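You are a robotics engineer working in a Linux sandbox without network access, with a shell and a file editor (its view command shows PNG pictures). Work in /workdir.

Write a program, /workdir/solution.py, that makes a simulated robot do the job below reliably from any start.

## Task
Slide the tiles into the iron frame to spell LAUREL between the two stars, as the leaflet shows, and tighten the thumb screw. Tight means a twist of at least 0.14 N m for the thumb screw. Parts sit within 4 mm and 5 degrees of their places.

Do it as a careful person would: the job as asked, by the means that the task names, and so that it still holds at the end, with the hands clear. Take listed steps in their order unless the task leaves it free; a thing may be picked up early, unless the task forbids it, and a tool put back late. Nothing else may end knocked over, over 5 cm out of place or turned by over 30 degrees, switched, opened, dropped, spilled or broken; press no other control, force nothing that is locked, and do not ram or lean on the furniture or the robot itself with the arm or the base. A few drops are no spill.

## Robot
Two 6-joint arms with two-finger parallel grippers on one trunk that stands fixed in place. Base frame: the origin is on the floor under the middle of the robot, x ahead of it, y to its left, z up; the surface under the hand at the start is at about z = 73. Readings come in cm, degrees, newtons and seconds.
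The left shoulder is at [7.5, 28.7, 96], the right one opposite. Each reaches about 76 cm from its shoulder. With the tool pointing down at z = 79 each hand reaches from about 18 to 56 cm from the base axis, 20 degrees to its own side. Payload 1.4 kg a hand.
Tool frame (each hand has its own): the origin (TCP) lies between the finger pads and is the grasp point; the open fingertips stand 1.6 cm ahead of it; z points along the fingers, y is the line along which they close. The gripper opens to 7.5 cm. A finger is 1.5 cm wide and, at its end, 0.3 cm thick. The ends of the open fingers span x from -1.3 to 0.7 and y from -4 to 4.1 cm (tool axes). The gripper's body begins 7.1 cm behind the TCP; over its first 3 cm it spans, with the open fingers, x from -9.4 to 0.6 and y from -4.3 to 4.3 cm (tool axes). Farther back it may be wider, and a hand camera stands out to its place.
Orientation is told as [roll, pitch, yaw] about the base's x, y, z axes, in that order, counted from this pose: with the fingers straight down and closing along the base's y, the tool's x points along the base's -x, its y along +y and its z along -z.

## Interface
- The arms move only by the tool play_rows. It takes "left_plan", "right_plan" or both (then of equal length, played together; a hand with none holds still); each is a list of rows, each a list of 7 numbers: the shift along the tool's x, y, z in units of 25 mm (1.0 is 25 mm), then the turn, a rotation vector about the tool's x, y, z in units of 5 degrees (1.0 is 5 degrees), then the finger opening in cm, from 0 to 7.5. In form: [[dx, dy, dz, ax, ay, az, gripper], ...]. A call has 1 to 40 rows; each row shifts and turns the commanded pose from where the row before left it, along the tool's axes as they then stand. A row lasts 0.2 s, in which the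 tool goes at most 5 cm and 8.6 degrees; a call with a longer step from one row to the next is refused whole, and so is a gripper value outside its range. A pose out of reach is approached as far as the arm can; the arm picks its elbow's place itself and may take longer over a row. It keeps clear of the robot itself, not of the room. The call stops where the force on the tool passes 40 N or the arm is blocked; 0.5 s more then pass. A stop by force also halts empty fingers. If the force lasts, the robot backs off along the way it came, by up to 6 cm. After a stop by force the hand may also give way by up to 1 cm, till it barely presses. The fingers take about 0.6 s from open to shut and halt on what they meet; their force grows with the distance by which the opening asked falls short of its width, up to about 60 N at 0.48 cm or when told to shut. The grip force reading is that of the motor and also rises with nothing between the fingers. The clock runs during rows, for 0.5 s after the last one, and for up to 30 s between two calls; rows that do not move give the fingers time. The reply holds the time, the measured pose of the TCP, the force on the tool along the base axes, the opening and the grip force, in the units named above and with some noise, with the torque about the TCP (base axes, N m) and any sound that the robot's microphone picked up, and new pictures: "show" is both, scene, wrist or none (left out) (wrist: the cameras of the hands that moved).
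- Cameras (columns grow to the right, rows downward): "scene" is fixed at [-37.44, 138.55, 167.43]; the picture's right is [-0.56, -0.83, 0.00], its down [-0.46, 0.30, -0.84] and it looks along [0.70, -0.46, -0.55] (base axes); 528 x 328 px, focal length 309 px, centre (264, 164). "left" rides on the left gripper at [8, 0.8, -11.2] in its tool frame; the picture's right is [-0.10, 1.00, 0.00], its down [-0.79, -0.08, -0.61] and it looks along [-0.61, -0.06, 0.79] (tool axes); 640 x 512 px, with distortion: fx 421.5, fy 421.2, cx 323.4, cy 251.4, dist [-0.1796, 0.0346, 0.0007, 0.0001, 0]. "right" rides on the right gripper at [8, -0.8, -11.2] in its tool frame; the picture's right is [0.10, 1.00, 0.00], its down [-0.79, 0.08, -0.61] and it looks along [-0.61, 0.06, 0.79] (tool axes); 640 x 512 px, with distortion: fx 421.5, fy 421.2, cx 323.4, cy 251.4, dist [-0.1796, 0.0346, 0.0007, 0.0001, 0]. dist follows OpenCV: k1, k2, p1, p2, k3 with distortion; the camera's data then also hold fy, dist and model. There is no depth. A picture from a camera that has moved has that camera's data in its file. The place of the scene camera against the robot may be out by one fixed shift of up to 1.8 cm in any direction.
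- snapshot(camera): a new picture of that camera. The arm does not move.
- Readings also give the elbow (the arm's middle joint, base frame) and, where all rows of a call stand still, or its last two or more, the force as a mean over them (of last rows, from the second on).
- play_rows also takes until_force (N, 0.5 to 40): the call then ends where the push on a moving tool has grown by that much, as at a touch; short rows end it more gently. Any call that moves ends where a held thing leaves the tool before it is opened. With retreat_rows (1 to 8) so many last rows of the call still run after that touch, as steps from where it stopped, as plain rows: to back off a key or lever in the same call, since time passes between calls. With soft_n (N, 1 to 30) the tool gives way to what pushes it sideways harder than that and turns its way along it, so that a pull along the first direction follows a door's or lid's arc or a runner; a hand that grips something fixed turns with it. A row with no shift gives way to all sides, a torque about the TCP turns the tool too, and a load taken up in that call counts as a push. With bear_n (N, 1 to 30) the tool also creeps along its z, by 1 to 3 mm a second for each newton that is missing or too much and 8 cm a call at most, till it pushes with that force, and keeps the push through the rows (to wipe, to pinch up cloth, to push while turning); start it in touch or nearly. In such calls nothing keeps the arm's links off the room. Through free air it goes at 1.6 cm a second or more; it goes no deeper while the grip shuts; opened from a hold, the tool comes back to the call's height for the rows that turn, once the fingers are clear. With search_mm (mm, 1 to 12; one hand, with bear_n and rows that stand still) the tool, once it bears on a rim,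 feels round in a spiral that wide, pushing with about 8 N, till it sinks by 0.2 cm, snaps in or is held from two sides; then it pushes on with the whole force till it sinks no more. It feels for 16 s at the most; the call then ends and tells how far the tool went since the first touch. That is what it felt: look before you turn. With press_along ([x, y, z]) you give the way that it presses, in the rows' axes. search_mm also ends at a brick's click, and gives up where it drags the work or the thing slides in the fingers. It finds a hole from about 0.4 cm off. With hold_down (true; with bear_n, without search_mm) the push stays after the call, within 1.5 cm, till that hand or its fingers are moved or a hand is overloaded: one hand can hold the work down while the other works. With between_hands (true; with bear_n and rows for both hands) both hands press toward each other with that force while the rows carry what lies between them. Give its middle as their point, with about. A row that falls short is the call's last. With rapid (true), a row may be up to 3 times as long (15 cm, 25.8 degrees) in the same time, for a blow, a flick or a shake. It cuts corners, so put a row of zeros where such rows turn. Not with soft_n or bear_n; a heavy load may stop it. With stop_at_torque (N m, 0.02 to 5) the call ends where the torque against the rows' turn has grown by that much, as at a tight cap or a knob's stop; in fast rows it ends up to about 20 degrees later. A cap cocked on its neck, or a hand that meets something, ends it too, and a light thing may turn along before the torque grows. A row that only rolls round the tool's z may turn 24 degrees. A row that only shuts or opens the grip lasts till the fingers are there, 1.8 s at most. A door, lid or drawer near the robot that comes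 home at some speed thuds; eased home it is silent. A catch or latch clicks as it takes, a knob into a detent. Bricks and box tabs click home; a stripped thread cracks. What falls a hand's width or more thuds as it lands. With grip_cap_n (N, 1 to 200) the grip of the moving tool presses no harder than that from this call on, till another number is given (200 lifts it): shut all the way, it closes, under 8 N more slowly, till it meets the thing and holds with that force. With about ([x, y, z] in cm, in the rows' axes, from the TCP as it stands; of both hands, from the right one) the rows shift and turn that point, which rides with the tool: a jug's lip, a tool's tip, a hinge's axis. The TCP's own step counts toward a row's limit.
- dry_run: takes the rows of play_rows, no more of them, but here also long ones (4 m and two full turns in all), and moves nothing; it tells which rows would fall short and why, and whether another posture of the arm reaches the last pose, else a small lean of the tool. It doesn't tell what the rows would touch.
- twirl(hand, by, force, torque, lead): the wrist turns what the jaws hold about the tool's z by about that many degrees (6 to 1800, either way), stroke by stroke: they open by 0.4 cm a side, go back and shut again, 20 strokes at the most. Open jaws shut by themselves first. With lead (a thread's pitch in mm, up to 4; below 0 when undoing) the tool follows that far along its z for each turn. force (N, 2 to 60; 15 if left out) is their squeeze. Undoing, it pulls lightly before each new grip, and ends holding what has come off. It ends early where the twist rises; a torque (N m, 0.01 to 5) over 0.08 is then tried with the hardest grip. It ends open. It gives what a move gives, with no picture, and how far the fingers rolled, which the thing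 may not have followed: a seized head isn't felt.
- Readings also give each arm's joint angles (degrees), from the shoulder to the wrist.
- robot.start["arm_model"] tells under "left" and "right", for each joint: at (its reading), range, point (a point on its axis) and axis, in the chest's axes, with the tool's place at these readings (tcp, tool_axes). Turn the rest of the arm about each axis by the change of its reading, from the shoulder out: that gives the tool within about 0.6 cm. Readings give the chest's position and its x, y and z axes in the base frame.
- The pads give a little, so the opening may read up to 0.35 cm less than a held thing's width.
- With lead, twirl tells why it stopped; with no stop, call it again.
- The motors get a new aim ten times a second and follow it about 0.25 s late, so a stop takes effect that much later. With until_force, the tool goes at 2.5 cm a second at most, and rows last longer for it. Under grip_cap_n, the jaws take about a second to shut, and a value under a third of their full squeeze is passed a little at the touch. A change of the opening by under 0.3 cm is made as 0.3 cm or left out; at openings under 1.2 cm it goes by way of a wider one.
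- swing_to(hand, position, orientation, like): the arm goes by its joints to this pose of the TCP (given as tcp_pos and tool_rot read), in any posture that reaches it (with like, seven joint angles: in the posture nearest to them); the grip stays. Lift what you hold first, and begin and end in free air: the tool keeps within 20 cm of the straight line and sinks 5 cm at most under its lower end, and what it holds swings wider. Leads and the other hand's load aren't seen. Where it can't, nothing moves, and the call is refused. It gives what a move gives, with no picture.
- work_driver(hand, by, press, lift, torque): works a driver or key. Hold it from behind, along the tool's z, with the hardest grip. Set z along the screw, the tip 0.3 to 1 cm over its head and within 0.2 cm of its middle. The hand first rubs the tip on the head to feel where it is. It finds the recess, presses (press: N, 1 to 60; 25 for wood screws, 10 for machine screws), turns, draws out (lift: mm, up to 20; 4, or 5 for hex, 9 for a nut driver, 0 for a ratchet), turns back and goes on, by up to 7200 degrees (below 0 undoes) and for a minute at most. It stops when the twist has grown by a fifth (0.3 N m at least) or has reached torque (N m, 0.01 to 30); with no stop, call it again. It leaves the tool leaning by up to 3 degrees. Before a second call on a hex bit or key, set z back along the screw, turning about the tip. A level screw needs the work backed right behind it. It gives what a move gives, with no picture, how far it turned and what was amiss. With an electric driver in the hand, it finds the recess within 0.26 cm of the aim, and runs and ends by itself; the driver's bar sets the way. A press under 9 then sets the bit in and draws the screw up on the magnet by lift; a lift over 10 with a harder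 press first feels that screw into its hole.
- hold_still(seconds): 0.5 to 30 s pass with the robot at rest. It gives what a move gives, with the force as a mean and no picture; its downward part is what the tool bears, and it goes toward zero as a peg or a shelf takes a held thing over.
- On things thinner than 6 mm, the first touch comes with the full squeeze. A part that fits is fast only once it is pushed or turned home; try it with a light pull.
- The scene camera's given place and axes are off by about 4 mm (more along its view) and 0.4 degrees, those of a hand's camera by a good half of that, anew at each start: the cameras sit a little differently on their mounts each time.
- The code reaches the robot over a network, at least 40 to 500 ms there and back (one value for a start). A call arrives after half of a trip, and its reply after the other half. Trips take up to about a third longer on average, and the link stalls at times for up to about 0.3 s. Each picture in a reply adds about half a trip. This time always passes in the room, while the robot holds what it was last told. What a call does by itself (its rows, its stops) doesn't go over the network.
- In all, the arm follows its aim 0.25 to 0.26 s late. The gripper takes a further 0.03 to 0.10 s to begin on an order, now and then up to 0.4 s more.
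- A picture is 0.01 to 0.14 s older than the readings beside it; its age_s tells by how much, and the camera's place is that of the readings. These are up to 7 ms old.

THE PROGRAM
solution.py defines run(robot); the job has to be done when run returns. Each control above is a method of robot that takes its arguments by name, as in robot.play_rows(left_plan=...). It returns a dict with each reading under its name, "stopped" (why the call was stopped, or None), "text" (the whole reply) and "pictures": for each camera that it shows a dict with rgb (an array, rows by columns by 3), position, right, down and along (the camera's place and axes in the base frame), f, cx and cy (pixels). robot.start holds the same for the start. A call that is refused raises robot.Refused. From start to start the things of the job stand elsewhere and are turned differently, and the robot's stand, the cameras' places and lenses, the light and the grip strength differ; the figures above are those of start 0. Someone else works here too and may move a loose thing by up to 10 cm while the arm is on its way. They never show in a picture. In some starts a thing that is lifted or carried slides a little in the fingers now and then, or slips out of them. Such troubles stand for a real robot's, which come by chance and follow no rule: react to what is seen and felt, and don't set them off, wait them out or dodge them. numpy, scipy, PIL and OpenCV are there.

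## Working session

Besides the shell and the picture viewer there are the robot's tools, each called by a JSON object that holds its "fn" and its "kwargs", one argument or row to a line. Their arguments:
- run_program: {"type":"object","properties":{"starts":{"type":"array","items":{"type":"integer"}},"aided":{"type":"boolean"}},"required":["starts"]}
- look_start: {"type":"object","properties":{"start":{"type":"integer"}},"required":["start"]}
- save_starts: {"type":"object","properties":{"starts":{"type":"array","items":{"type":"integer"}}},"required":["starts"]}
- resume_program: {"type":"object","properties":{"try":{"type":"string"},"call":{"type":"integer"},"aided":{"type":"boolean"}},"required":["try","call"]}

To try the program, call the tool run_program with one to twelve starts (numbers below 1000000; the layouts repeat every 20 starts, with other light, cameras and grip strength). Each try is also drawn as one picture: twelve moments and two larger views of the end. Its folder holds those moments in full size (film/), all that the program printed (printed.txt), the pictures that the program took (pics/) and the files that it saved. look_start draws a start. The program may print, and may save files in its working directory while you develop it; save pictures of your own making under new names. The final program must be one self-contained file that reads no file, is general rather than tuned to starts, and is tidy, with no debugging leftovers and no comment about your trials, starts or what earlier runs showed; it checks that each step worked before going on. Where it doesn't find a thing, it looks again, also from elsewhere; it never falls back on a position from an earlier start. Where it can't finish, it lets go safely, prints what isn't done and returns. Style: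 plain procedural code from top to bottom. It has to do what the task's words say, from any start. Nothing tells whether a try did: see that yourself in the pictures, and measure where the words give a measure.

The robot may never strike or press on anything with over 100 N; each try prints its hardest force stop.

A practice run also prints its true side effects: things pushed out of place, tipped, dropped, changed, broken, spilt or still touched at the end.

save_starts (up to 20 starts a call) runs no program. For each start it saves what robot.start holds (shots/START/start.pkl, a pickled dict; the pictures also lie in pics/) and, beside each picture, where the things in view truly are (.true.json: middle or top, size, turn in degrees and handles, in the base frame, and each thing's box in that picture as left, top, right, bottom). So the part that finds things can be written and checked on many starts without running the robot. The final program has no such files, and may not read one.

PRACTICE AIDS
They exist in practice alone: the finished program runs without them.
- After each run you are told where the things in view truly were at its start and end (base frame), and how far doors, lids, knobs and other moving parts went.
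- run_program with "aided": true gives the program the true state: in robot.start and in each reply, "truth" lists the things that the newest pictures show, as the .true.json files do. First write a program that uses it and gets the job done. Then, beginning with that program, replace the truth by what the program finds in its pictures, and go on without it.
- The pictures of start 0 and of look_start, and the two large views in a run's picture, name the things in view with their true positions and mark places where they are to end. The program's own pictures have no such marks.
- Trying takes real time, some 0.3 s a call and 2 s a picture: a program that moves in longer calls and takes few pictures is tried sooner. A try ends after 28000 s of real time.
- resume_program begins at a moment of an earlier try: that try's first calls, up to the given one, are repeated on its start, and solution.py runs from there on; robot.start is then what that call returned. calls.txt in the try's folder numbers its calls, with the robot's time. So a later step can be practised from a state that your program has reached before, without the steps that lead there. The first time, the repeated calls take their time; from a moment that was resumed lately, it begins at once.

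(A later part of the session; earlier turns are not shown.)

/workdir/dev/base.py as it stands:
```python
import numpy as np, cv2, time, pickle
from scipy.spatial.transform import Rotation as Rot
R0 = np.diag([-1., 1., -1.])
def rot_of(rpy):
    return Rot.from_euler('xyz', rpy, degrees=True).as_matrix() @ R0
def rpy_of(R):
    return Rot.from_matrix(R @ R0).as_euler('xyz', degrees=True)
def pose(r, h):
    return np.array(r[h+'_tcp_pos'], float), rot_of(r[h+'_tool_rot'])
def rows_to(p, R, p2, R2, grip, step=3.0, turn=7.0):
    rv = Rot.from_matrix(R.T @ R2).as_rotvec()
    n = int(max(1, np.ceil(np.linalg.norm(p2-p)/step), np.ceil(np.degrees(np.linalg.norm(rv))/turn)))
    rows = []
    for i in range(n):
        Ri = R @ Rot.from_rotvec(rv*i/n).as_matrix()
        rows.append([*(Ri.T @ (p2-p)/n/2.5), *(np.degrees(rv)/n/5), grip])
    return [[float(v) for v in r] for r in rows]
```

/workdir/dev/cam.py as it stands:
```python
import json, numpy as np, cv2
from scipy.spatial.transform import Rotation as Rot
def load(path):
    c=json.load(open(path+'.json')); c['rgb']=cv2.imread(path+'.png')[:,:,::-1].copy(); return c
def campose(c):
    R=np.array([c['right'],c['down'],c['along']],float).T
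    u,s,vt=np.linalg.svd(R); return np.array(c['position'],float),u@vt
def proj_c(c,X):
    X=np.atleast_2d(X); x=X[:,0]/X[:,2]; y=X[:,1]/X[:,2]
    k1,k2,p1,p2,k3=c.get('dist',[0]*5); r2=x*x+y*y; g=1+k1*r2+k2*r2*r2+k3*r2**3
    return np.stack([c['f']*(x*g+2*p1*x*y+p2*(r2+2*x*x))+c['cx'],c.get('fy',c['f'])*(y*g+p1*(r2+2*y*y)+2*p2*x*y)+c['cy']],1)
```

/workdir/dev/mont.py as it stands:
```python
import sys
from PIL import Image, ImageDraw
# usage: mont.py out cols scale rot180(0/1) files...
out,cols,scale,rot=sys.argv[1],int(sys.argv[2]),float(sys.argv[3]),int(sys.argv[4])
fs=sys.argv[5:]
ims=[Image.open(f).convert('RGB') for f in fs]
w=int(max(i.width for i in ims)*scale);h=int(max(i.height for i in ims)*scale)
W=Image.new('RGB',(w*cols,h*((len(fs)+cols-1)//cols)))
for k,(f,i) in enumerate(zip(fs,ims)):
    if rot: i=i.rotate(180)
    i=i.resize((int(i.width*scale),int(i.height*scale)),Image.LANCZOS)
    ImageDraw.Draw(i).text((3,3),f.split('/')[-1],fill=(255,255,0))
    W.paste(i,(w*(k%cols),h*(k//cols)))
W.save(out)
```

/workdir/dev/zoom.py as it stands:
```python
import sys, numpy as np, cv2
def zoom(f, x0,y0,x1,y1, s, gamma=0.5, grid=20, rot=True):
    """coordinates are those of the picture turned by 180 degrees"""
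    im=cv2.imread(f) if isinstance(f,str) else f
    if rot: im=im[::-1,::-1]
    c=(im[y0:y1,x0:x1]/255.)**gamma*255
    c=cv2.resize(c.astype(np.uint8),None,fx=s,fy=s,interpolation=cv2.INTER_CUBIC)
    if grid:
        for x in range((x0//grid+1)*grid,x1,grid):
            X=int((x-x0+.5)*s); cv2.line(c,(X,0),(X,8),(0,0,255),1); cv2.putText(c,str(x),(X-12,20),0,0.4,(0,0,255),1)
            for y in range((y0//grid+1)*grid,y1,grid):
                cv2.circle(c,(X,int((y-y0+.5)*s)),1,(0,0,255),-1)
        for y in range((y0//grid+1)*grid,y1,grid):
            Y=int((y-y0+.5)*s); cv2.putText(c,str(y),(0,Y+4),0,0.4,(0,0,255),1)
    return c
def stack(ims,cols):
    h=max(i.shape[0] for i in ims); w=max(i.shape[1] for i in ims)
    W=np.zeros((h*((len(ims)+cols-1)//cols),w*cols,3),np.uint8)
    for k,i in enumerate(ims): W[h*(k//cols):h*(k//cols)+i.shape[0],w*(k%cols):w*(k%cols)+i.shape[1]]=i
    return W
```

```bash
cd /workdir; cat > /tmp/t.py <<'EOF'
import pickle, numpy as np
np.set_printoptions(precision=2,suppress=True,linewidth=170)
for s in (0,1,12):
    L=pickle.load(open(f'/workdir/runs/004_start{s}/log.pkl','rb'))
    S=[l for l in L if l['tag']=='small']
    print(s,'big',[ (l['dp']*10).round(1).tolist() for l in L if l['tag']!='small'][:9])
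    d=np.array([l['dp'] for l in S])*10; print('small rms mm',np.sqrt((d**2).mean(0)),np.abs(d).max(0))
    e=np.array([l['q']-l['qt'] for l in S]); print('joint rms',np.sqrt((e**2).mean(0)))
    if s==0:
        for l in S[:24]: print('want',(l['qt']-l['q0'])[:4],'did',(l['q']-l['q0'])[:4],'off',(l['qt']+l['lead']-l['q'])[:4],'dp',l['dp']*10)
EOF
python3 /tmp/t.py; cd runs/004_start0/pics; ls *left.png; python3 /workdir/dev/mont.py /tmp/a.png 3 1 1 $(ls *left.png | tail -3)
```

```text
0 big [[-0.7, 1.0, -2.9], [0.7, 0.3, -2.8], [-0.7, 0.0, -1.1], [0.4, -0.8, -0.1], [0.2, 0.1, 0.5], [-0.7, -1.4, -2.0], [1.3, -1.1, 1.2], [1.6, -0.2, 1.0], [-1.6, -0.8, -1.2]]
small rms mm [1.32 0.96 1.27] [3.52 2.45 2.76]
joint rms [0.09 0.16 0.36 0.26 0.12 0.18]
want [-0.58  0.89  0.33 -1.51] did [-0.58  0.8   0.64 -1.92] off [-0.09  0.78  0.18 -0.06] dp [ 0.26 -0.2  -0.62]
want [ 0.96 -1.15 -0.78  2.23] did [ 0.92 -1.13 -0.47  2.18] off [ 0.38 -0.9  -0.61  0.46] dp [-1.38 -0.97 -1.56]
want [-0.18  0.66 -1.12  0.14] did [-0.31  0.5  -1.27  0.55] off [ 0.03  0.9  -0.27  0.02] dp [ 0.67 -1.85  1.88]
want [ 0.07  0.77 -0.3  -0.56] did [ 0.12  0.72 -0.41 -0.46] off [ 0.31  0.86 -0.25 -0.4 ] dp [-0.08  0.72  0.89]
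want [-1.5  -0.79 -0.03  0.71] did [-1.31 -0.52 -0.22  1.04] off [-0.22 -1.15  0.21 -0.07] dp [-1.45  0.53 -1.39]
want [ 1.52 -0.38  1.42 -1.25] did [ 1.56 -0.17  0.71 -0.66] off [ 0.32 -1.19  1.08 -0.93] dp [0.62 1.18 1.39]
want [-0.31 -0.13  1.2  -1.18] did [-0.36 -0.12  0.8  -1.04] off [-0.07 -1.    1.05 -0.73] dp [1.6  0.39 1.66]
want [ 0.24 -0.29  0.17  0.39] did [ 0.3  -0.33  0.59  0.81] off [ 0.28 -0.95  0.39 -0.29] dp [-3.52 -1.85 -1.64]
want [-0.65 -0.21 -2.16  1.5 ] did [-0.55 -0.15 -2.38  1.5 ] off [-0.2  -1.03 -0.1  -0.04] dp [0.69 1.03 0.56]
want [ 0.23  1.07  0.37 -1.23] did [ 0.39  1.05  0.78 -1.69] off [ 0.19  0.84  0.24 -0.18] dp [-0.8   0.87 -1.55]
want [-0.23 -0.25  0.7  -0.39] did [-0.19 -0.23  0.78 -0.5 ] off [-0.18 -0.99  0.4  -0.35] dp [ 0.06 -0.04 -0.48]
want [ 0.02  0.03 -0.38  0.36] did [ 0.01  0.03 -0.81  0.6 ] off [ 0.08 -0.08  0.21 -0.27] dp [1.39 0.67 1.85]
want [ 0.89 -0.08 -1.73  2.12] did [ 0.79 -0.16 -1.84  1.9 ] off [ 0.39 -0.89  0.06  0.09] dp [ 2.08 -0.19  1.22]
want [-0.65 -0.18  2.89 -2.39] did [-0.63 -0.12  2.67 -2.43] off [-0.15 -1.04  0.67 -0.37] dp [1.11 0.74 0.49]
want [-0.21  0.    0.01  0.16] did [-0.21  0.11 -0.09  0.44] off [-0.15 -0.17  0.36 -0.33] dp [-0.97  0.01 -0.46]
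want [-0.15  0.04 -0.43  0.09] did [-0.13 -0.   -0.64  0.31] off [-0.16 -0.03  0.2  -0.38] dp [ 0.45 -0.04  1.18]
want [ 1.46 -1.44  1.65  0.  ] did [ 1.42 -1.2   1.21  0.06] off [ 0.36 -1.22  0.98 -0.38] dp [1.52 0.65 0.06]
want [-0.9   1.2  -0.27 -0.92] did [-1.01  1.33 -0.05 -0.87] off [-0.03  0.7  -0.15 -0.45] dp [-1.3  -1.38 -1.99]
want [-0.3  -0.63  0.22 -0.05] did [-0.36 -0.62  0.35 -0.04] off [-0.05 -1.08  0.59 -0.42] dp [-0.38 -0.85 -0.65]
want [-0.04  0.66 -0.87  0.06] did [-0.02  0.83 -0.82  0.17] off [-0.1   0.61  0.02 -0.36] dp [-1.18 -0.25 -1.56]
want [-0.31 -0.87  2.69 -2.18] did [-0.21 -0.75  2.43 -1.87] off [-0.18 -1.2   0.92 -0.72] dp [-0.39  0.63  0.08]
want [ 0.29  0.16 -2.44  2.16] did [ 0.38  0.13 -1.73  1.58] off [ 0.25  0.74 -0.66  0.34] dp [-1.7   0.01 -2.76]
want [ 0.37  0.16 -0.58  0.38] did [ 0.35  0.21 -0.69  0.43] off [ 0.32  0.66 -0.12 -0.05] dp [ 0.3  -0.01  0.07]
want [-0.12 -0.56  0.36  0.2 ] did [-0.26 -1.02  1.18  0.05] off [ 0.07 -0.67 -0.06  0.12] dp [-1.93 -2.45 -0.04]
1 big [[-1.5, 1.4, -2.5], [-0.3, -1.0, -2.3], [0.9, -0.4, -0.7], [-1.5, 0.1, 1.2], [0.0, -1.2, -0.1], [0.4, 0.7, -2.8], [-1.1, -1.2, 0.3], [-0.4, -1.5, 0.4], [-1.1, 0.6, -0.2]]
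small rms mm [1.37 1.04 1.7 ] [3.14 3.05 4.24]
joint rms [0.09 0.25 0.57 0.42 0.12 0.15]
12 big [[-1.1, 0.5, -2.5], [0.2, -1.0, -0.7], [0.9, 0.2, -1.2], [-2.4, -1.3, -0.3], [0.0, 0.6, 0.9], [-0.8, 0.0, -2.2], [-1.3, 0.0, 0.4], [-2.0, -2.4, 0.3], [-0.2, 0.3, 0.1]]
small rms mm [1.31 0.9  1.09] [3.12 2.31 3.06]
joint rms [0.12 0.15 0.31 0.24 0.12 0.18]
000_left.png
003_left.png
005_left.png
006_left.png
008_left.png
068_left.png
070_left.png
072_left.png
```

View /tmp/a.png

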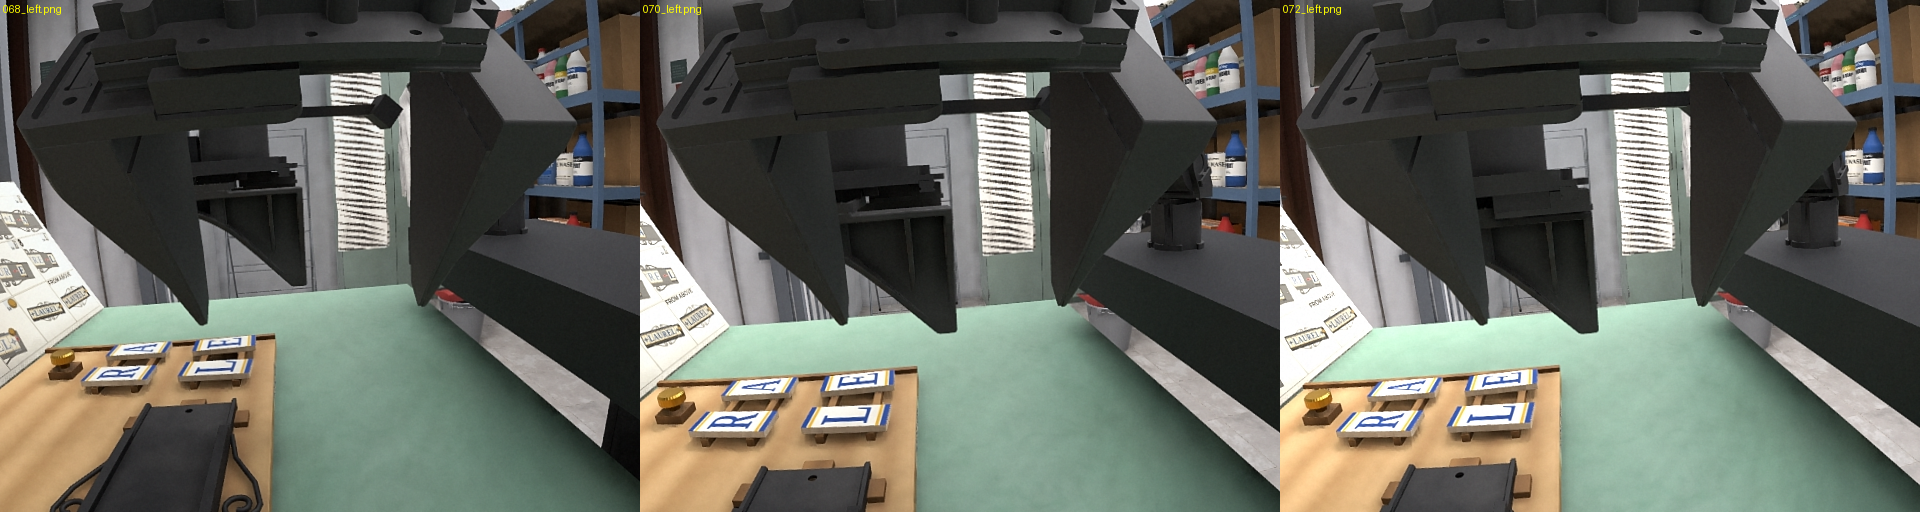

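```bash
cd /workdir; cat > /tmp/t.py <<'EOF'
import sys,glob; sys.path.insert(0,'/workdir/dev')
from zoom import *
ims=[]
for s in (0,1,12):
    d=f'/workdir/runs/004_start{s}/pics/'
    l=sorted(glob.glob(d+'*left.png')); r=sorted(glob.glob(d+'*right.png'))
    if s==0: ims+=[zoom(l[4],200,170,450,400,2.5,1),zoom(r[2],200,170,450,400,2.5,1),zoom(r[3],200,170,450,400,2.5,1)]
    else: ims+=[zoom(f,0,0,640,512,1,1,0) for f in ([l[2],r[1],l[1]] if s==1 else [])]
cv2.imwrite('/tmp/a.png',stack(ims,3))
EOF
python3 /tmp/t.py
```

```text
(no output)
```

View /tmp/a.png

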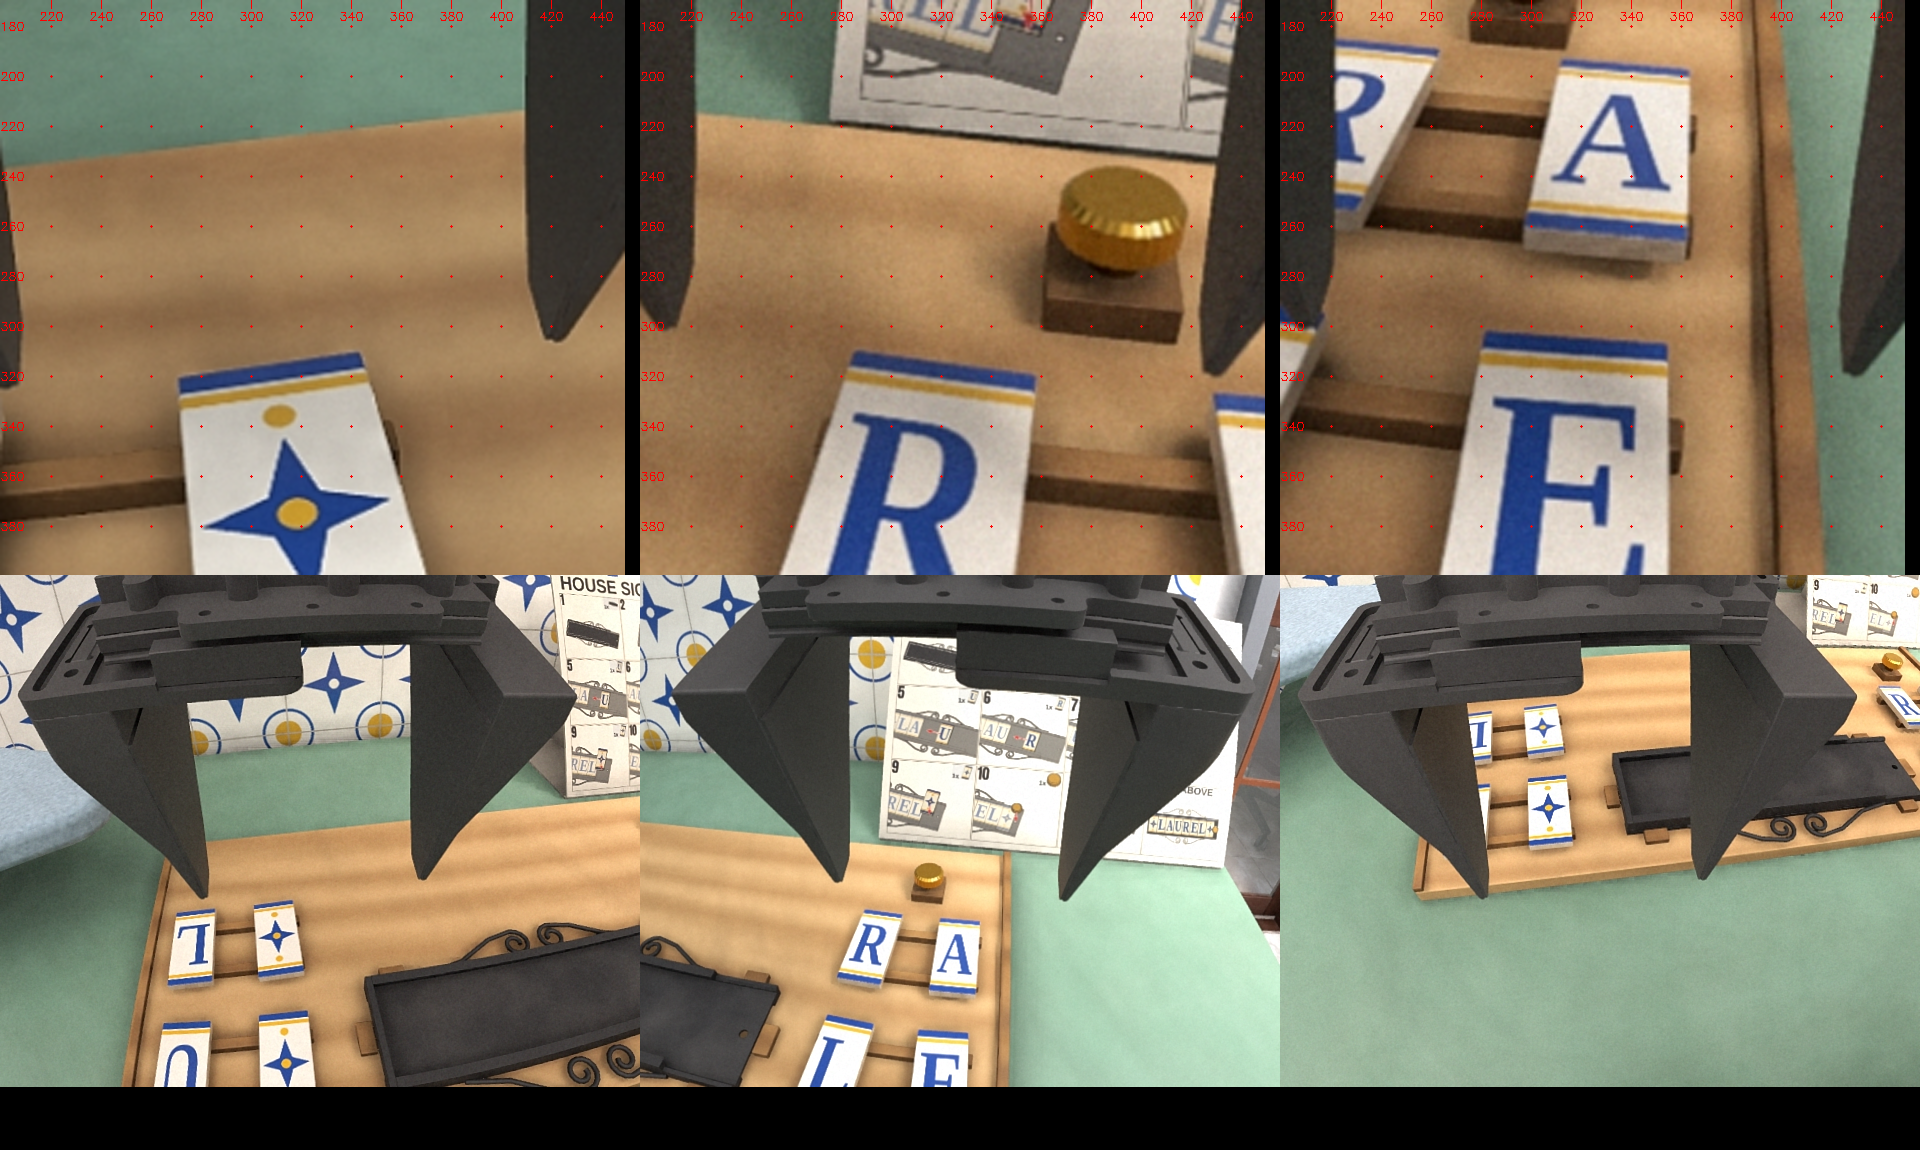

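```bash
cd /workdir; cat > /tmp/t.py <<'EOF'
import sys,pickle; sys.path.insert(0,'/workdir/dev')
from cam import *; from base import pose
np.set_printoptions(precision=2,suppress=True,linewidth=170)
def rays(c,uv):
    K=np.array([[c['f'],0,c['cx']],[0,c['fy'],c['cy']],[0,0,1]])
    x=cv2.undistortPointsIter(np.array(uv,float).reshape(-1,1,2),K,np.array(c['dist'],float),None,None,(3,30,1e-9)).reshape(-1,2)
    return np.c_[x,np.ones(len(x))]
for h in ('right','left'):
  res=[]
  for i in range(20):
    s=pickle.load(open(f'shots/{i}/start.pkl','rb')); c=s['pictures'][h]; p,R=pose(s,h); cp,cR=campose(c)
    g=c['rgb'][:,:,1].astype(np.float32); tips=[]
    for sg in (-1,1):
        u,v=proj_c(c,(p+R@[0.5,sg*3.9,1.6]-cp)@cR)[0].round().astype(int)
        w=cv2.resize(g[v-25:v+26,u-25:u+26],None,fx=4,fy=4,interpolation=cv2.INTER_CUBIC)
        lo,hi=np.percentile(w,5),np.percentile(w[:40],50)
        m=(w<(lo+hi)/2).astype(np.uint8); n,lab,st,_=cv2.connectedComponentsWithStats(m); k=1+np.argmax(st[1:,4])
        ys,xs=np.nonzero(lab==k); top=ys.min(); 
        tips.append([u-25+(xs[ys<top+12].mean()+.5)/4-.5,v-25+top/4-.5])
    d=rays(c,tips)@cR.T@R; o=R.T@(cp-p)
    sol,r,_,_=np.linalg.lstsq(np.c_[-d[0],d[1]],[0,7.8,0],rcond=None)
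    mid=o+(sol[0]*d[0]+sol[1]*d[1])/2
    print(h,i,np.array(tips).ravel(),mid,np.sqrt(r),c['f'],c['cx'],c['dist'][0],o) if i<10 else None
    if r[0]<0.01: res.append(mid)
  print(len(res),np.mean(res,0),np.std(res,0))
# ironing board tip
obs={2:(1323-1056,150),3:(1853-1584,142),4:(281,479-328),5:(801-528,477-328),7:(1860-1584,476-328),8:(265,797-656),13:(1860-1584,148),14:(277,476-328),10:(241,160),12:(1303-1056,162),17:(1824-1584,487-328),18:(246,813-656)}
A=[];b=[]
for i,(u,v) in obs.items():
    s=pickle.load(open(f'shots/{i}/start.pkl','rb')); c=s['pictures']['scene']; cp,cR=campose(c)
    cy=[t for t in json.load(open(f'shots/{i}/pics/000_scene.true.json'))['things'] if 'letter u' in t['name']][0]['centre'][1]-28.5
    d=cR@[(u-c['cx'])/c['f'],(v-c['cy'])/c['f'],1]; d/=np.linalg.norm(d); P=np.eye(3)-np.outer(d,d); A.append(P); b.append(P@(cp-[0,cy,0]))
print(np.linalg.lstsq(np.vstack(A),np.hstack(b),rcond=None)[:2])
EOF
python3 /tmp/t.py
```

```text
right 0 [209.74 191.   429.31 209.5 ] [ 0.47 -0.16  1.54] [0.01] 421.5 323.4 -0.1796 [  8.01  -0.8  -11.17]
right 1 [214.93 185.   441.76 203.75] [0.84 0.25 1.24] [0.03] 421.5 323.4 -0.1796 [  7.93  -0.68 -11.15]
right 2 [209.6 179.5 431.1 199.5] [ 0.87 -0.01  1.66] [0.05] 421.5 323.4 -0.1796 [  8.01  -0.69 -11.15]
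right 3 [208.9  186.5  430.86 205.  ] [ 0.64 -0.05  1.48] [0.02] 421.5 323.4 -0.1796 [  7.97  -0.69 -11.18]
right 4 [214.8  185.   439.11 203.75] [0.81 0.05 1.37] [0.02] 421.5 323.4 -0.1796 [  7.99  -0.83 -11.17]
right 5 [212.76 192.25 433.43 210.75] [ 0.41 -0.1   1.44] [0.] 421.5 323.4 -0.1796 [  7.93  -0.87 -11.18]
right 6 [209.94 186.25 433.32 205.75] [0.7  0.05 1.4 ] [0.02] 421.5 323.4 -0.1796 [  7.96  -0.69 -11.17]
right 7 [211.99 183.25 441.1  202.25] [ 0.98 -0.01  1.14] [0.03] 421.5 323.4 -0.1796 [  7.96  -0.86 -11.17]
right 8 [204.7  182.25 429.9  200.  ] [ 0.93 -0.25  1.44] [0.05] 421.5 323.4 -0.1796 [  8.03  -0.8  -11.13]
right 9 [210.24 190.25 426.82 208.5 ] [ 0.43 -0.18  1.74] [0.01] 421.5 323.4 -0.1796 [  8.04  -0.82 -11.18]
19 [ 0.65 -0.07  1.51] [0.17 0.16 0.22]
left 0 [217.18 204.75 437.1  186.25] [0.56 0.03 1.62] [0.01] 421.5 323.4 -0.1796 [  7.95   0.66 -11.16]
left 1 [235.58 182.5  406.93 164.5 ] [-0.66 -0.11  5.83] [0.14] 421.5 323.4 -0.1796 [  8.     0.86 -11.18]
left 2 [223.33 184.5  443.55 184.75] [0.98 0.46 1.85] [0.66] 421.5 323.4 -0.1796 [  8.04   0.83 -11.16]
left 3 [212.07 197.75 434.68 179.5 ] [0.94 0.04 1.59] [0.03] 421.5 323.4 -0.1796 [  8.02   0.82 -11.18]
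left 4 [214.6  201.5  438.72 182.5 ] [0.73 0.05 1.41] [0.01] 421.5 323.4 -0.1796 [  7.89   0.67 -11.2 ]
left 5 [216.52 205.25 437.8  186.75] [0.48 0.06 1.55] [0.01] 421.5 323.4 -0.1796 [  7.83   0.72 -11.15]
left 6 [216.07 184.5  416.73 166.5 ] [ 0.65 -0.14  3.28] [0.01] 421.5 323.4 -0.1796 [  8.06   0.88 -11.19]
left 7 [237.37 202.   429.17 188.  ] [-0.64  0.23  3.56] [0.08] 421.5 323.4 -0.1796 [  7.87   0.7  -11.18]
left 8 [216.75 181.5  430.44 188.75] [ 0.71 -0.06  2.14] [0.92] 421.5 323.4 -0.1796 [  7.96   0.66 -11.19]
left 9 [238.28 183.5  427.59 188.5 ] [-0.26  0.28  3.92] [0.87] 421.5 323.4 -0.1796 [  8.01   0.71 -11.18]
15 [0.59 0.04 1.74] [0.4  0.15 0.72]
(array([63.71, 33.38, 87.58]), array([20.02]))
```

```bash
cd /workdir; cat > /tmp/t.py <<'EOF'
import sys,pickle; sys.path.insert(0,'/workdir/dev')
from cam import *; from zoom import *
np.set_printoptions(precision=2,suppress=True,linewidth=170)
def rect(c,p,R,x0,x1,y0,y1,z,res):
    xs=np.arange(x1,x0,-res)-res/2; ys=np.arange(y1,y0,-res)-res/2
    X,Y=np.meshgrid(xs,ys,indexing='ij'); P=np.c_[X.ravel(),Y.ravel(),np.full(X.size,z)]
    uv=proj_c(c,(P-p)@R).astype(np.float32).reshape(*X.shape,2)
    return cv2.remap(c['rgb'][:,:,::-1].copy(),uv[...,0],uv[...,1],cv2.INTER_CUBIC)
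d='/workdir/runs/003_start0/pics/'
ims=[]
c=load(d+'018_right'); p,R=campose(c); p=p+[0.33,-0.29,0.09]; R=Rot.from_rotvec(np.radians([-1.28,1.02,1.53])).as_matrix()@R
a=rect(c,p,R,46.9-8,46.9+8,-9.2-2,-9.2+20,74.75,0.025)
for k in range(-8,9):
    for j in range(-2,21):
        cv2.circle(a,(int((20-j)/0.025),int((8-k)/0.025)),1 if (k%5 or j%5) else 3,(0,0,255),-1)
ims.append(a)
c=load(d+'021_right'); p,R=campose(c); p=p+[0.03,0.11,-0.14]; R=Rot.from_rotvec(np.radians([-1.34,0.92,1.26])).as_matrix()@R
a=rect(c,p,R,46.9-8,46.9+8,-9.2-2,-9.2+20,74.75,0.025)
for k in range(-8,9):
    for j in range(-2,21):
        cv2.circle(a,(int((20-j)/0.025),int((8-k)/0.025)),1 if (k%5 or j%5) else 3,(0,0,255),-1)
ims.append(a)
cv2.imwrite('/tmp/a.png',stack(ims,2))
EOF
python3 /tmp/t.py
```

```text
(no output)
```

View /tmp/a.png

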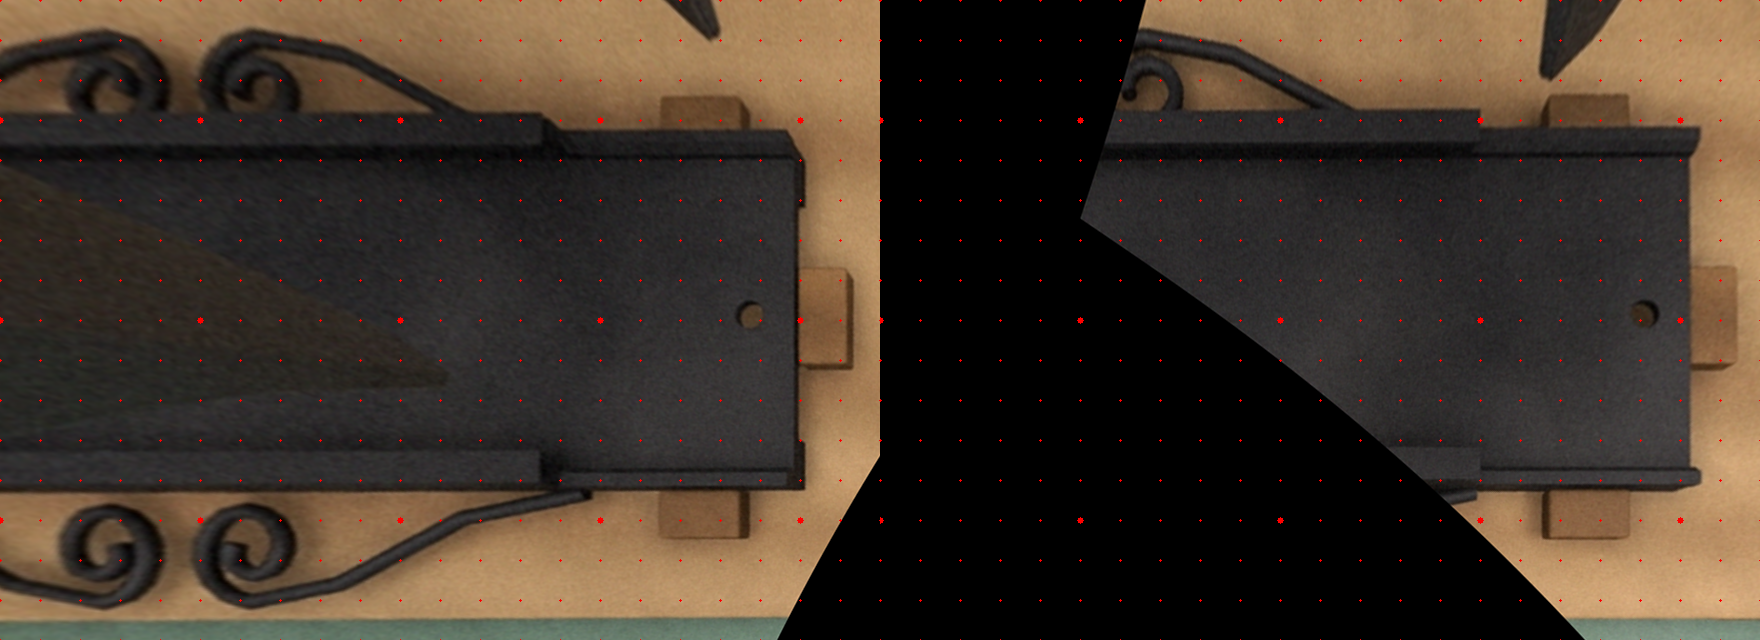

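```bash
cd /workdir; cat > dev/vision0.py <<'EOF'
import cv2
import numpy as np
from scipy.spatial.transform import Rotation

UP = np.array([0.0, 0.0, 1.0])
G = dict(blue=3.25, y0=2.75, y1=3.03, half=4.2, bottom=-0.6, wall=0.4, lip=0.98, bay=5.35, hole=1.07, rh=0.35, rod=0.18, rodz=-0.35,
         s0x=4.35, s0y=5.25, s1x=4.95, s1y=8.4, s2x=6.55, s2y=11.4, s3x=7.05, s3y=13.6, end=0.0, tw=1.75, tl=3.75, tt=0.7)
RED, BLUE, INK, BRASS = range(4)

def turn(v): return cv2.Rodrigues(np.asarray(v, float))[0]
def turn_of(R): return Rotation.from_matrix(R).as_rotvec()
def unit(v): return v / np.linalg.norm(v, axis=-1, keepdims=True)

def make_view(pic, p, R):
    r, g, b = cv2.split(cv2.GaussianBlur(pic['rgb'].astype(np.float32), (0, 0), 0.7))
    warm = np.maximum(r, g)
    layers = [r, b, 250 * (b - warm) / (b + warm + 20), 250 * (g - b) / (g + b + 20)]
    K = np.array([[pic['f'], 0, pic['cx']], [0, pic['fy'], pic['cy']], [0, 0, 1]])
    return dict(layers=layers, K=K, dist=np.array(pic['dist'], float), p=p, R=R, hidden=np.zeros(r.shape, np.uint8), rgb=pic['rgb'])

def project(view, points):
    X = (np.asarray(points, float).reshape(-1, 3) - view['p']) @ view['R']
    depth = np.maximum(X[:, 2], 1e-3)
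    x, y = np.clip(X[:, 0] / depth, -3, 3), np.clip(X[:, 1] / depth, -3, 3)
    k1, k2, p1, p2, k3 = view['dist']
    r2 = x * x + y * y
    gain = 1 + r2 * (k1 + r2 * (k2 + r2 * k3))
    K = view['K']
    return np.stack([K[0, 0] * (x * gain + 2 * p1 * x * y + p2 * (r2 + 2 * x * x)) + K[0, 2],
                     K[1, 1] * (y * gain + 2 * p2 * x * y + p1 * (r2 + 2 * y * y)) + K[1, 2]], 1)

def sample(image, uv, outside=0):
    flat = uv.reshape(-1, 2).astype(np.float32)
    grid = np.resize(flat, (len(flat) // 1000 + 1, 1000, 2))
    out = cv2.remap(image, grid, None, cv2.INTER_LINEAR, borderValue=outside)
    return out.ravel()[:len(flat)].reshape(uv.shape[:-1])

def flat_view(view, pose, xs, ys):
    p, R = pose
    points = p + xs[:, None, None] * R[:, 0] + ys[None, :, None] * R[:, 1]
    uv = project(view, points).reshape(len(xs), len(ys), 2)
    return [sample(layer, uv) for layer in view['layers']], sample(view['hidden'], uv, 255) == 0

def hide(view, points, margin):
    hull = cv2.convexHull(np.round(project(view, points)).astype(np.int32))
    cv2.fillConvexPoly(view['hidden'], hull, 255)
    cv2.polylines(view['hidden'], [hull], True, 255, 2 * margin)

def hide_gripper(view, p, R, width):
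    for side in (-1, 1):
        finger = np.array([[0.65, 0, 1.6], [-0.5, 0, 1.6], [0.65, 0.33, 1.6], [-0.5, 0.33, 1.6],
                           [0.65, 0, -5.4], [0.65, 2.45, -5.3], [-7.0, 0, -5.3], [-7.0, 2.45, -5.3]])
        hide(view, p + ((finger + [0, width / 2, 0]) * [1, side, 1]) @ R.T, 4)
    body = np.array([[x, y, z] for x in (0.6, -9.4) for y in np.linspace(-6.3, 6.3, 5) for z in (-5.2, -8)])
    hide(view, p + body @ R.T, 4)

def line(a, b, bright, layer, step=0.2):
    a, b = np.array(a, float), np.array(b, float)
    n = max(2, int(np.linalg.norm(b - a) / step))
    points = a + np.linspace(0, 1, n)[:, None] * (b - a)
    return np.c_[points, np.tile(np.r_[unit(b - a), bright, layer], (n, 1))]

def tile_edges(eye):
    out = []
    for s in (-1, 1):
        for x, bright, layer in ((G['blue'], -s, RED), (G['y1'], s, BLUE), (G['y0'], -s, BLUE), (G['tl'], -s, INK)):
            out.append(line((s * x, -1.45, 0), (s * x, 1.45, 0), (bright, 0, 0), layer, 0.3))
        z = -G['tt'] if s * eye[1] > G['tw'] else 0
        out.append(line((-2.5, s * G['tw'], z), (2.5, s * G['tw'], z), (0, -s, 0), BLUE))
    return np.vstack(out)

def frame_edges(eye):
    h, out = G['half'], []
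    for y0, y1 in ((0.2, 1.1), (3.7, 5.0), (8.5, 12.0), (18.5, 22.0)):
        out.append(line((-h, y0, G['bottom']), (-h, y1, G['bottom']), (-1, 0, 0), RED))
    out.append(line((h, 0.2, G['wall']), (h, G['bay'] - 0.7, G['wall']), (1, 0, 0), RED))
    out.append(line((h, G['bay'] + 0.2, G['lip']), (h, 22.0, G['lip']), (1, 0, 0), RED, 0.4))
    z = 0 if eye[1] > 0 else -0.2
    out.append(line((-3.0, G['end'], z), (3.0, G['end'], z), (0, -1, 0), RED))
    rod = np.array([[G[f's{i}x'], G[f's{i}y'], G['rodz']] for i in range(4)])
    for side, first in ((-1, 0), (1, 1)):
        for a, b in zip(rod[first:-1] * [side, 1, 1], rod[first + 1:] * [side, 1, 1]):
            across = unit(np.cross(b - a, a - eye))
            a, b = a + 0.15 * (b - a), b - 0.15 * (b - a)
            for s in (-1, 1):
                out.append(line(a + s * G['rod'] * across, b + s * G['rod'] * across, s * across, RED, 0.3))
    return np.vstack(out)

def edge_pixels(view, pose, edges):
    p, R = pose
    points = p + edges[:, :3] @ R.T
    uv = project(view, points)
    along = unit(project(view, points + 0.02 * edges[:, 3:6] @ R.T) - uv + 1e-9)
    normal = along[:, ::-1] * [1, -1]
    bright = project(view, points + 0.02 * edges[:, 6:9] @ R.T) - uv
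    return points, uv, along, normal * np.sign((normal * bright).sum(1))[:, None]

def edge_strength(view, edges, uv, along, normal):
    """uv: (n, m, 2) trial pixels of each edge point"""
    out = np.zeros(uv.shape[:2])
    for layer, image in enumerate(view['layers']):
        k = edges[:, 9] == layer
        if k.any():
            for t in (-1.5, 0, 1.5):
                at = uv[k] + t * along[k, None]
                out[k] += (sample(image, at + normal[k, None]) - sample(image, at - normal[k, None])) / 3
    return out * (sample(view['hidden'], uv, 255) == 0)

def fit(view, guess, shape, reach=12, slack=(2.0, 5.0), keep=None):
    p, R = guess
    prior = 1 / np.repeat([slack[0], np.radians(slack[1])], 3)
    shift = np.zeros(2)
    for stage, span in enumerate((8, 6, 4, 3, 3)):
        edges = shape(R.T @ (view['p'] - p))
        points, uv, along, normal = edge_pixels(view, (p, R), edges)
        if stage == 0:
            steps = np.arange(-reach, reach + 1, 2.0)
            shifts = np.stack(np.meshgrid(steps, steps), -1).reshape(-1, 2)
            score = np.clip(edge_strength(view, edges, uv[:, None] + shifts, along, normal), 0, 25).sum(0)
            score = cv2.GaussianBlur(score.reshape(len(steps), -1), (0, 0), 1.0)
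            shift = shifts[np.argmax(score)]
        seen = sample(view['hidden'], uv + shift, 255) == 0
        if seen.sum() < 12:
            return None
        edges, uv, along, normal = edges[seen], uv[seen] + shift, along[seen], normal[seen]
        shift = np.zeros(2)
        offsets = np.arange(-span - 1, span + 1.1, 0.5)
        profile = edge_strength(view, edges, uv[:, None] + offsets[:, None] * normal[:, None], along, normal)
        k = 1 + np.argmax((profile * np.exp(-0.5 * (offsets / span / 1.5) ** 2))[:, 1:-1], 1)
        a, b, c = (profile[np.arange(len(k)), k + i] for i in (-1, 0, 1))
        found = (b > 7) & (b >= a) & (b >= c)
        target = uv + (offsets[k] + 0.25 * (a - c) / np.minimum(a - 2 * b + c, -1e-6) * found)[:, None] * normal
        for scale in (span, span / 2, span / 4):
            points = p + edges[:, :3] @ R.T
            uv = project(view, points)
            miss = ((target - uv) * normal).sum(1)
            moves = [np.tile(e, (len(points), 1)) for e in np.eye(3)] + [np.cross(e, points - p) for e in np.eye(3)]
            J = np.stack([((project(view, points + 1e-4 * m) - uv) * normal).sum(1) / 1e-4 for m in moves], 1)
            weight = found / (1 + (miss / scale) ** 2) ** 2
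            H = J.T @ (weight[:, None] * J) + np.diag(prior ** 2)
            step = np.linalg.solve(H, J.T @ (weight * miss) + prior ** 2 * np.r_[guess[0] - p, turn_of(guess[1] @ R.T)])
            p, R = p + step[:3], turn(step[3:]) @ R
    good = found & (np.abs(miss) < 1.2)
    if keep is not None: keep.update(seen=seen, target=target, normal=normal, good=good, miss=miss, uv=uv)
    return dict(pose=(p, R), share=good.mean(), count=good.sum(), doubt=np.sqrt(np.diag(np.linalg.inv(H))), rms=np.sqrt((miss[good]**2).mean()) if good.any() else 9)

def tile_guesses(view, level=76.0):
    xs, ys = np.arange(15, 75, 0.1), np.arange(-40, 40, 0.1) + view['p'][1]
    layers, seen = flat_view(view, (np.array([0, 0, level]), np.eye(3)), xs, ys)
    count, labels, stats, _ = cv2.connectedComponentsWithStats(((layers[INK] > 30) & seen).astype(np.uint8))
    stripes = []
    for k in range(1, count):
        if 40 < stats[k, 4] < 450:
            cells = np.argwhere(labels == k) * 0.1 + [xs[0], ys[0]]
            spread, axes = np.linalg.eigh(np.cov(cells.T))
            width, length = np.sqrt(12 * spread)
            if width < 1.2 and 2.2 < length < 4.8:
                stripes.append((cells.mean(0), axes[:, 1], length))
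    for i, (a, ua, la) in enumerate(stripes):
        for b, ub, lb in stripes[:i]:
            apart = np.linalg.norm(b - a)
            way = (b - a) / apart
            if 5.2 < apart < 9 and 1.6 < 2 * apart / (la + lb) < 2.6 and max(abs(way @ ua), abs(way @ ub)) < 0.3:
                p = view['p'] + (np.r_[(a + b) / 2, level] - view['p']) * 7.0 / apart
                yield p, turn(UP * np.arctan2(way[1], way[0]))
EOF
cat > dev/test_v.py <<'EOF'
import sys,pickle,glob,time; sys.path.insert(0,'/workdir/dev')
from vision0 import *
import vision0, cam
from base import pose
np.set_printoptions(precision=2,suppress=True,linewidth=170)
def views():
    for run,cy in (('003_start0',6),('004_start0',6),('004_start1',11),('004_start12',1)):
        for i,l in enumerate(pickle.load(open(f'/workdir/runs/{run}/log.pkl','rb'))):
            r=l.get('r',l)
            for h,pic in r.get('pictures',{}).items():
                v=make_view(pic,*cam.campose(pic)); hide_gripper(v,*pose(r,h),r[h+'_width']); v.update(cy=cy,run=run,i=i,h=h,r=r,tag=l.get('tag',''))
                yield v
def draw(v,keeps):
    im=v['rgb'][:,:,::-1].copy(); im[v['hidden']>0]=(im[v['hidden']>0]*0.6+[60,0,60]).astype(np.uint8)
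    for k in keeps:
        for t,g in zip(k['uv'],k['good']): cv2.circle(im,tuple(np.round(t).astype(int)),1,(0,255,0) if g else (0,0,255),-1)
    return im[::-1,::-1]
if __name__=='__main__':
    ims=[]
    for v in views():
        keeps=[]; t=time.time()
        for g in tile_guesses(v):
            k={}; f=fit(v,g,tile_edges,4,keep=k)
            if f:
                keeps.append(k)
                if v['run'][:3]=='004' and v['tag'] not in('small','side'): print(v['run'],v['i'],v['h'],f['pose'][0]-[0,v['cy'],0],Rotation.from_matrix(f['pose'][1]).as_euler('zyx',True)[::-1],round(f['share'],2),round(f['rms'],2),f['doubt'][:3]*10)
        k={}; f=fit(v,(np.array([46.9,v['cy']-15.2,75.1]),np.eye(3)),frame_edges,40,keep=k)
        if f and f['share']>0.3:
            keeps.append(k)
            if v['tag'] in('small','Rbay'): print('FRAME',v['run'],v['i'],v['h'],f['pose'][0]-[46.9,v['cy']-15.2,75.1],np.degrees(turn_of(f['pose'][1])),round(f['share'],2),f['count'],round(f['rms'],2),f['doubt'][:3]*10)
        if v['run']=='004_start1' and v['i'] in (1,2,5,6,7,8): ims.append(draw(v,keeps))
    from zoom import stack
    cv2.imwrite('/tmp/a.png',stack(ims,3))
EOF
time python3 dev/test_v.py | awk 'NR%2==0' | head -70
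```

```text
004_start0 0 left [45.98 21.24 75.75] [  -1.98   -1.57 -179.16] 0.99 0.21 [1.72 0.32 1.99]
004_start0 1 left [57.11 20.84 75.73] [  -1.91   -2.68 -176.87] 0.97 0.23 [1.54 0.34 1.93]
004_start0 2 left [56.44 28.79 76.04] [  -2.05   -1.68 -177.95] 1.0 0.22 [1.06 0.09 0.68]
004_start0 3 left [56.49 21.32 75.87] [  -3.08   -1.95 -177.38] 0.84 0.55 [0.38 0.07 0.43]
004_start0 5 right [ 56.87 -21.3   75.89] [  0.39  -2.07 176.59] 0.98 0.21 [1.51 0.31 1.9 ]
004_start0 6 right [ 56.52 -21.54  76.04] [  0.16  -1.55 176.6 ] 0.83 0.55 [0.41 0.07 0.47]
004_start0 7 right [ 56.5  -28.77  76.2 ] [  0.92  -1.25 179.67] 0.94 0.21 [1.05 0.09 0.67]
004_start0 8 right [ 58.06 -30.29  74.35] [   6.43   -5.22 -174.1 ] 0.96 0.33 [1.92 1.46 1.38]
FRAME 004_start0 9 right [0.04 0.16 0.31] [ 1.1  -0.44 -1.36] 0.66 94 0.32 [0.26 0.11 0.39]
FRAME 004_start0 11 right [0.04 0.21 0.27] [ 0.92 -0.46 -1.44] 0.65 100 0.3 [0.27 0.12 0.43]
FRAME 004_start0 13 right [0.12 0.21 0.42] [ 1.02 -0.64 -1.45] 0.63 98 0.38 [0.28 0.12 0.47]
FRAME 004_start0 15 right [0.08 0.22 0.4 ] [ 0.99 -0.57 -1.43] 0.7 103 0.31 [0.27 0.11 0.41]
004_start1 0 left [45.66 21.84 76.01] [  -0.5    -1.15 -179.02] 0.99 0.24 [1.79 0.23 2.07]
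004_start1 1 left [56.75 21.49 76.1 ] [  -1.07   -1.74 -176.61] 0.98 0.25 [1.48 0.17 1.85]
004_start1 2 left [56.41 29.18 76.21] [  -0.51   -1.88 -177.43] 0.98 0.22 [1.06 0.09 0.68]
004_start1 3 left [56.51 21.58 76.03] [  -0.52   -1.73 -176.75] 0.82 0.54 [0.41 0.07 0.47]
004_start1 5 right [ 55.9  -21.01  74.66] [ -1.39  -0.59 176.6 ] 0.98 0.24 [1.47 0.6  2.03]
004_start1 6 right [ 55.77 -21.4   75.88] [  0.07   1.35 177.63] 0.88 0.56 [0.36 0.07 0.45]
004_start1 7 right [ 45.55 -20.9   75.32] [ -6.26  -1.96 173.48] 0.81 0.5 [0.57 0.46 0.85]
FRAME 004_start1 8 right [-0.6   0.01  0.38] [-0.3   2.27 -0.39] 0.66 102 0.29 [0.26 0.12 0.41]
FRAME 004_start1 10 right [-0.56  0.01  0.49] [-0.23  2.14 -0.45] 0.66 102 0.27 [0.26 0.11 0.41]
FRAME 004_start1 12 right [-0.46 -0.2   0.39] [-0.25  2.22 -0.6 ] 0.67 101 0.26 [0.25 0.11 0.41]
FRAME 004_start1 14 right [-0.58 -0.03  0.38] [-0.26  2.33 -0.38] 0.67 99 0.3 [0.26 0.11 0.43]
FRAME 004_start1 16 right [-0.53  0.    0.44] [-0.21  2.22 -0.41] 0.67 104 0.31 [0.26 0.11 0.41]
004_start12 1 left [55.99 20.87 74.48] [   0.84   -0.95 -175.97] 0.97 0.24 [1.5  0.63 2.1 ]
004_start12 2 left [45.49 20.72 75.17] [   4.2    -2.63 -176.98] 0.82 0.57 [0.55 0.45 0.83]
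004_start12 3 left [55.65 21.44 75.7 ] [  -1.01    1.81 -177.09] 0.78 0.38 [0.34 0.07 0.44]
004_start12 5 right [ 56.24 -21.28  76.52] [  0.84  -1.13 175.92] 0.98 0.23 [1.4  0.15 1.78]
004_start12 6 right [ 56.22 -21.32  76.37] [  0.99  -1.58 175.7 ] 0.84 0.57 [0.4  0.07 0.46]
004_start12 8 right [ 45.33 -21.39  75.65] [  7.56  -5.91 178.05] 0.73 0.47 [0.44 0.39 0.76]
FRAME 004_start12 9 right [-0.35  0.35  0.97] [-2.98  1.01 -4.  ] 0.58 82 0.47 [0.3  0.1  0.47]
FRAME 004_start12 11 right [-0.38  0.49  0.97] [-2.75  0.79 -3.82] 0.57 83 0.47 [0.33 0.11 0.48]
FRAME 004_start12 13 right [-0.09  0.41  0.74] [ 1.06 -0.84 -2.35] 0.65 99 0.34 [0.25 0.1  0.42]
FRAME 004_start12 15 right [-0.07  0.42  0.82] [-1.38  1.39 -2.3 ] 0.56 80 0.56 [0.44 0.14 0.53]
real	0m10.520s
user	0m17.225s
sys	0m1.289s
```

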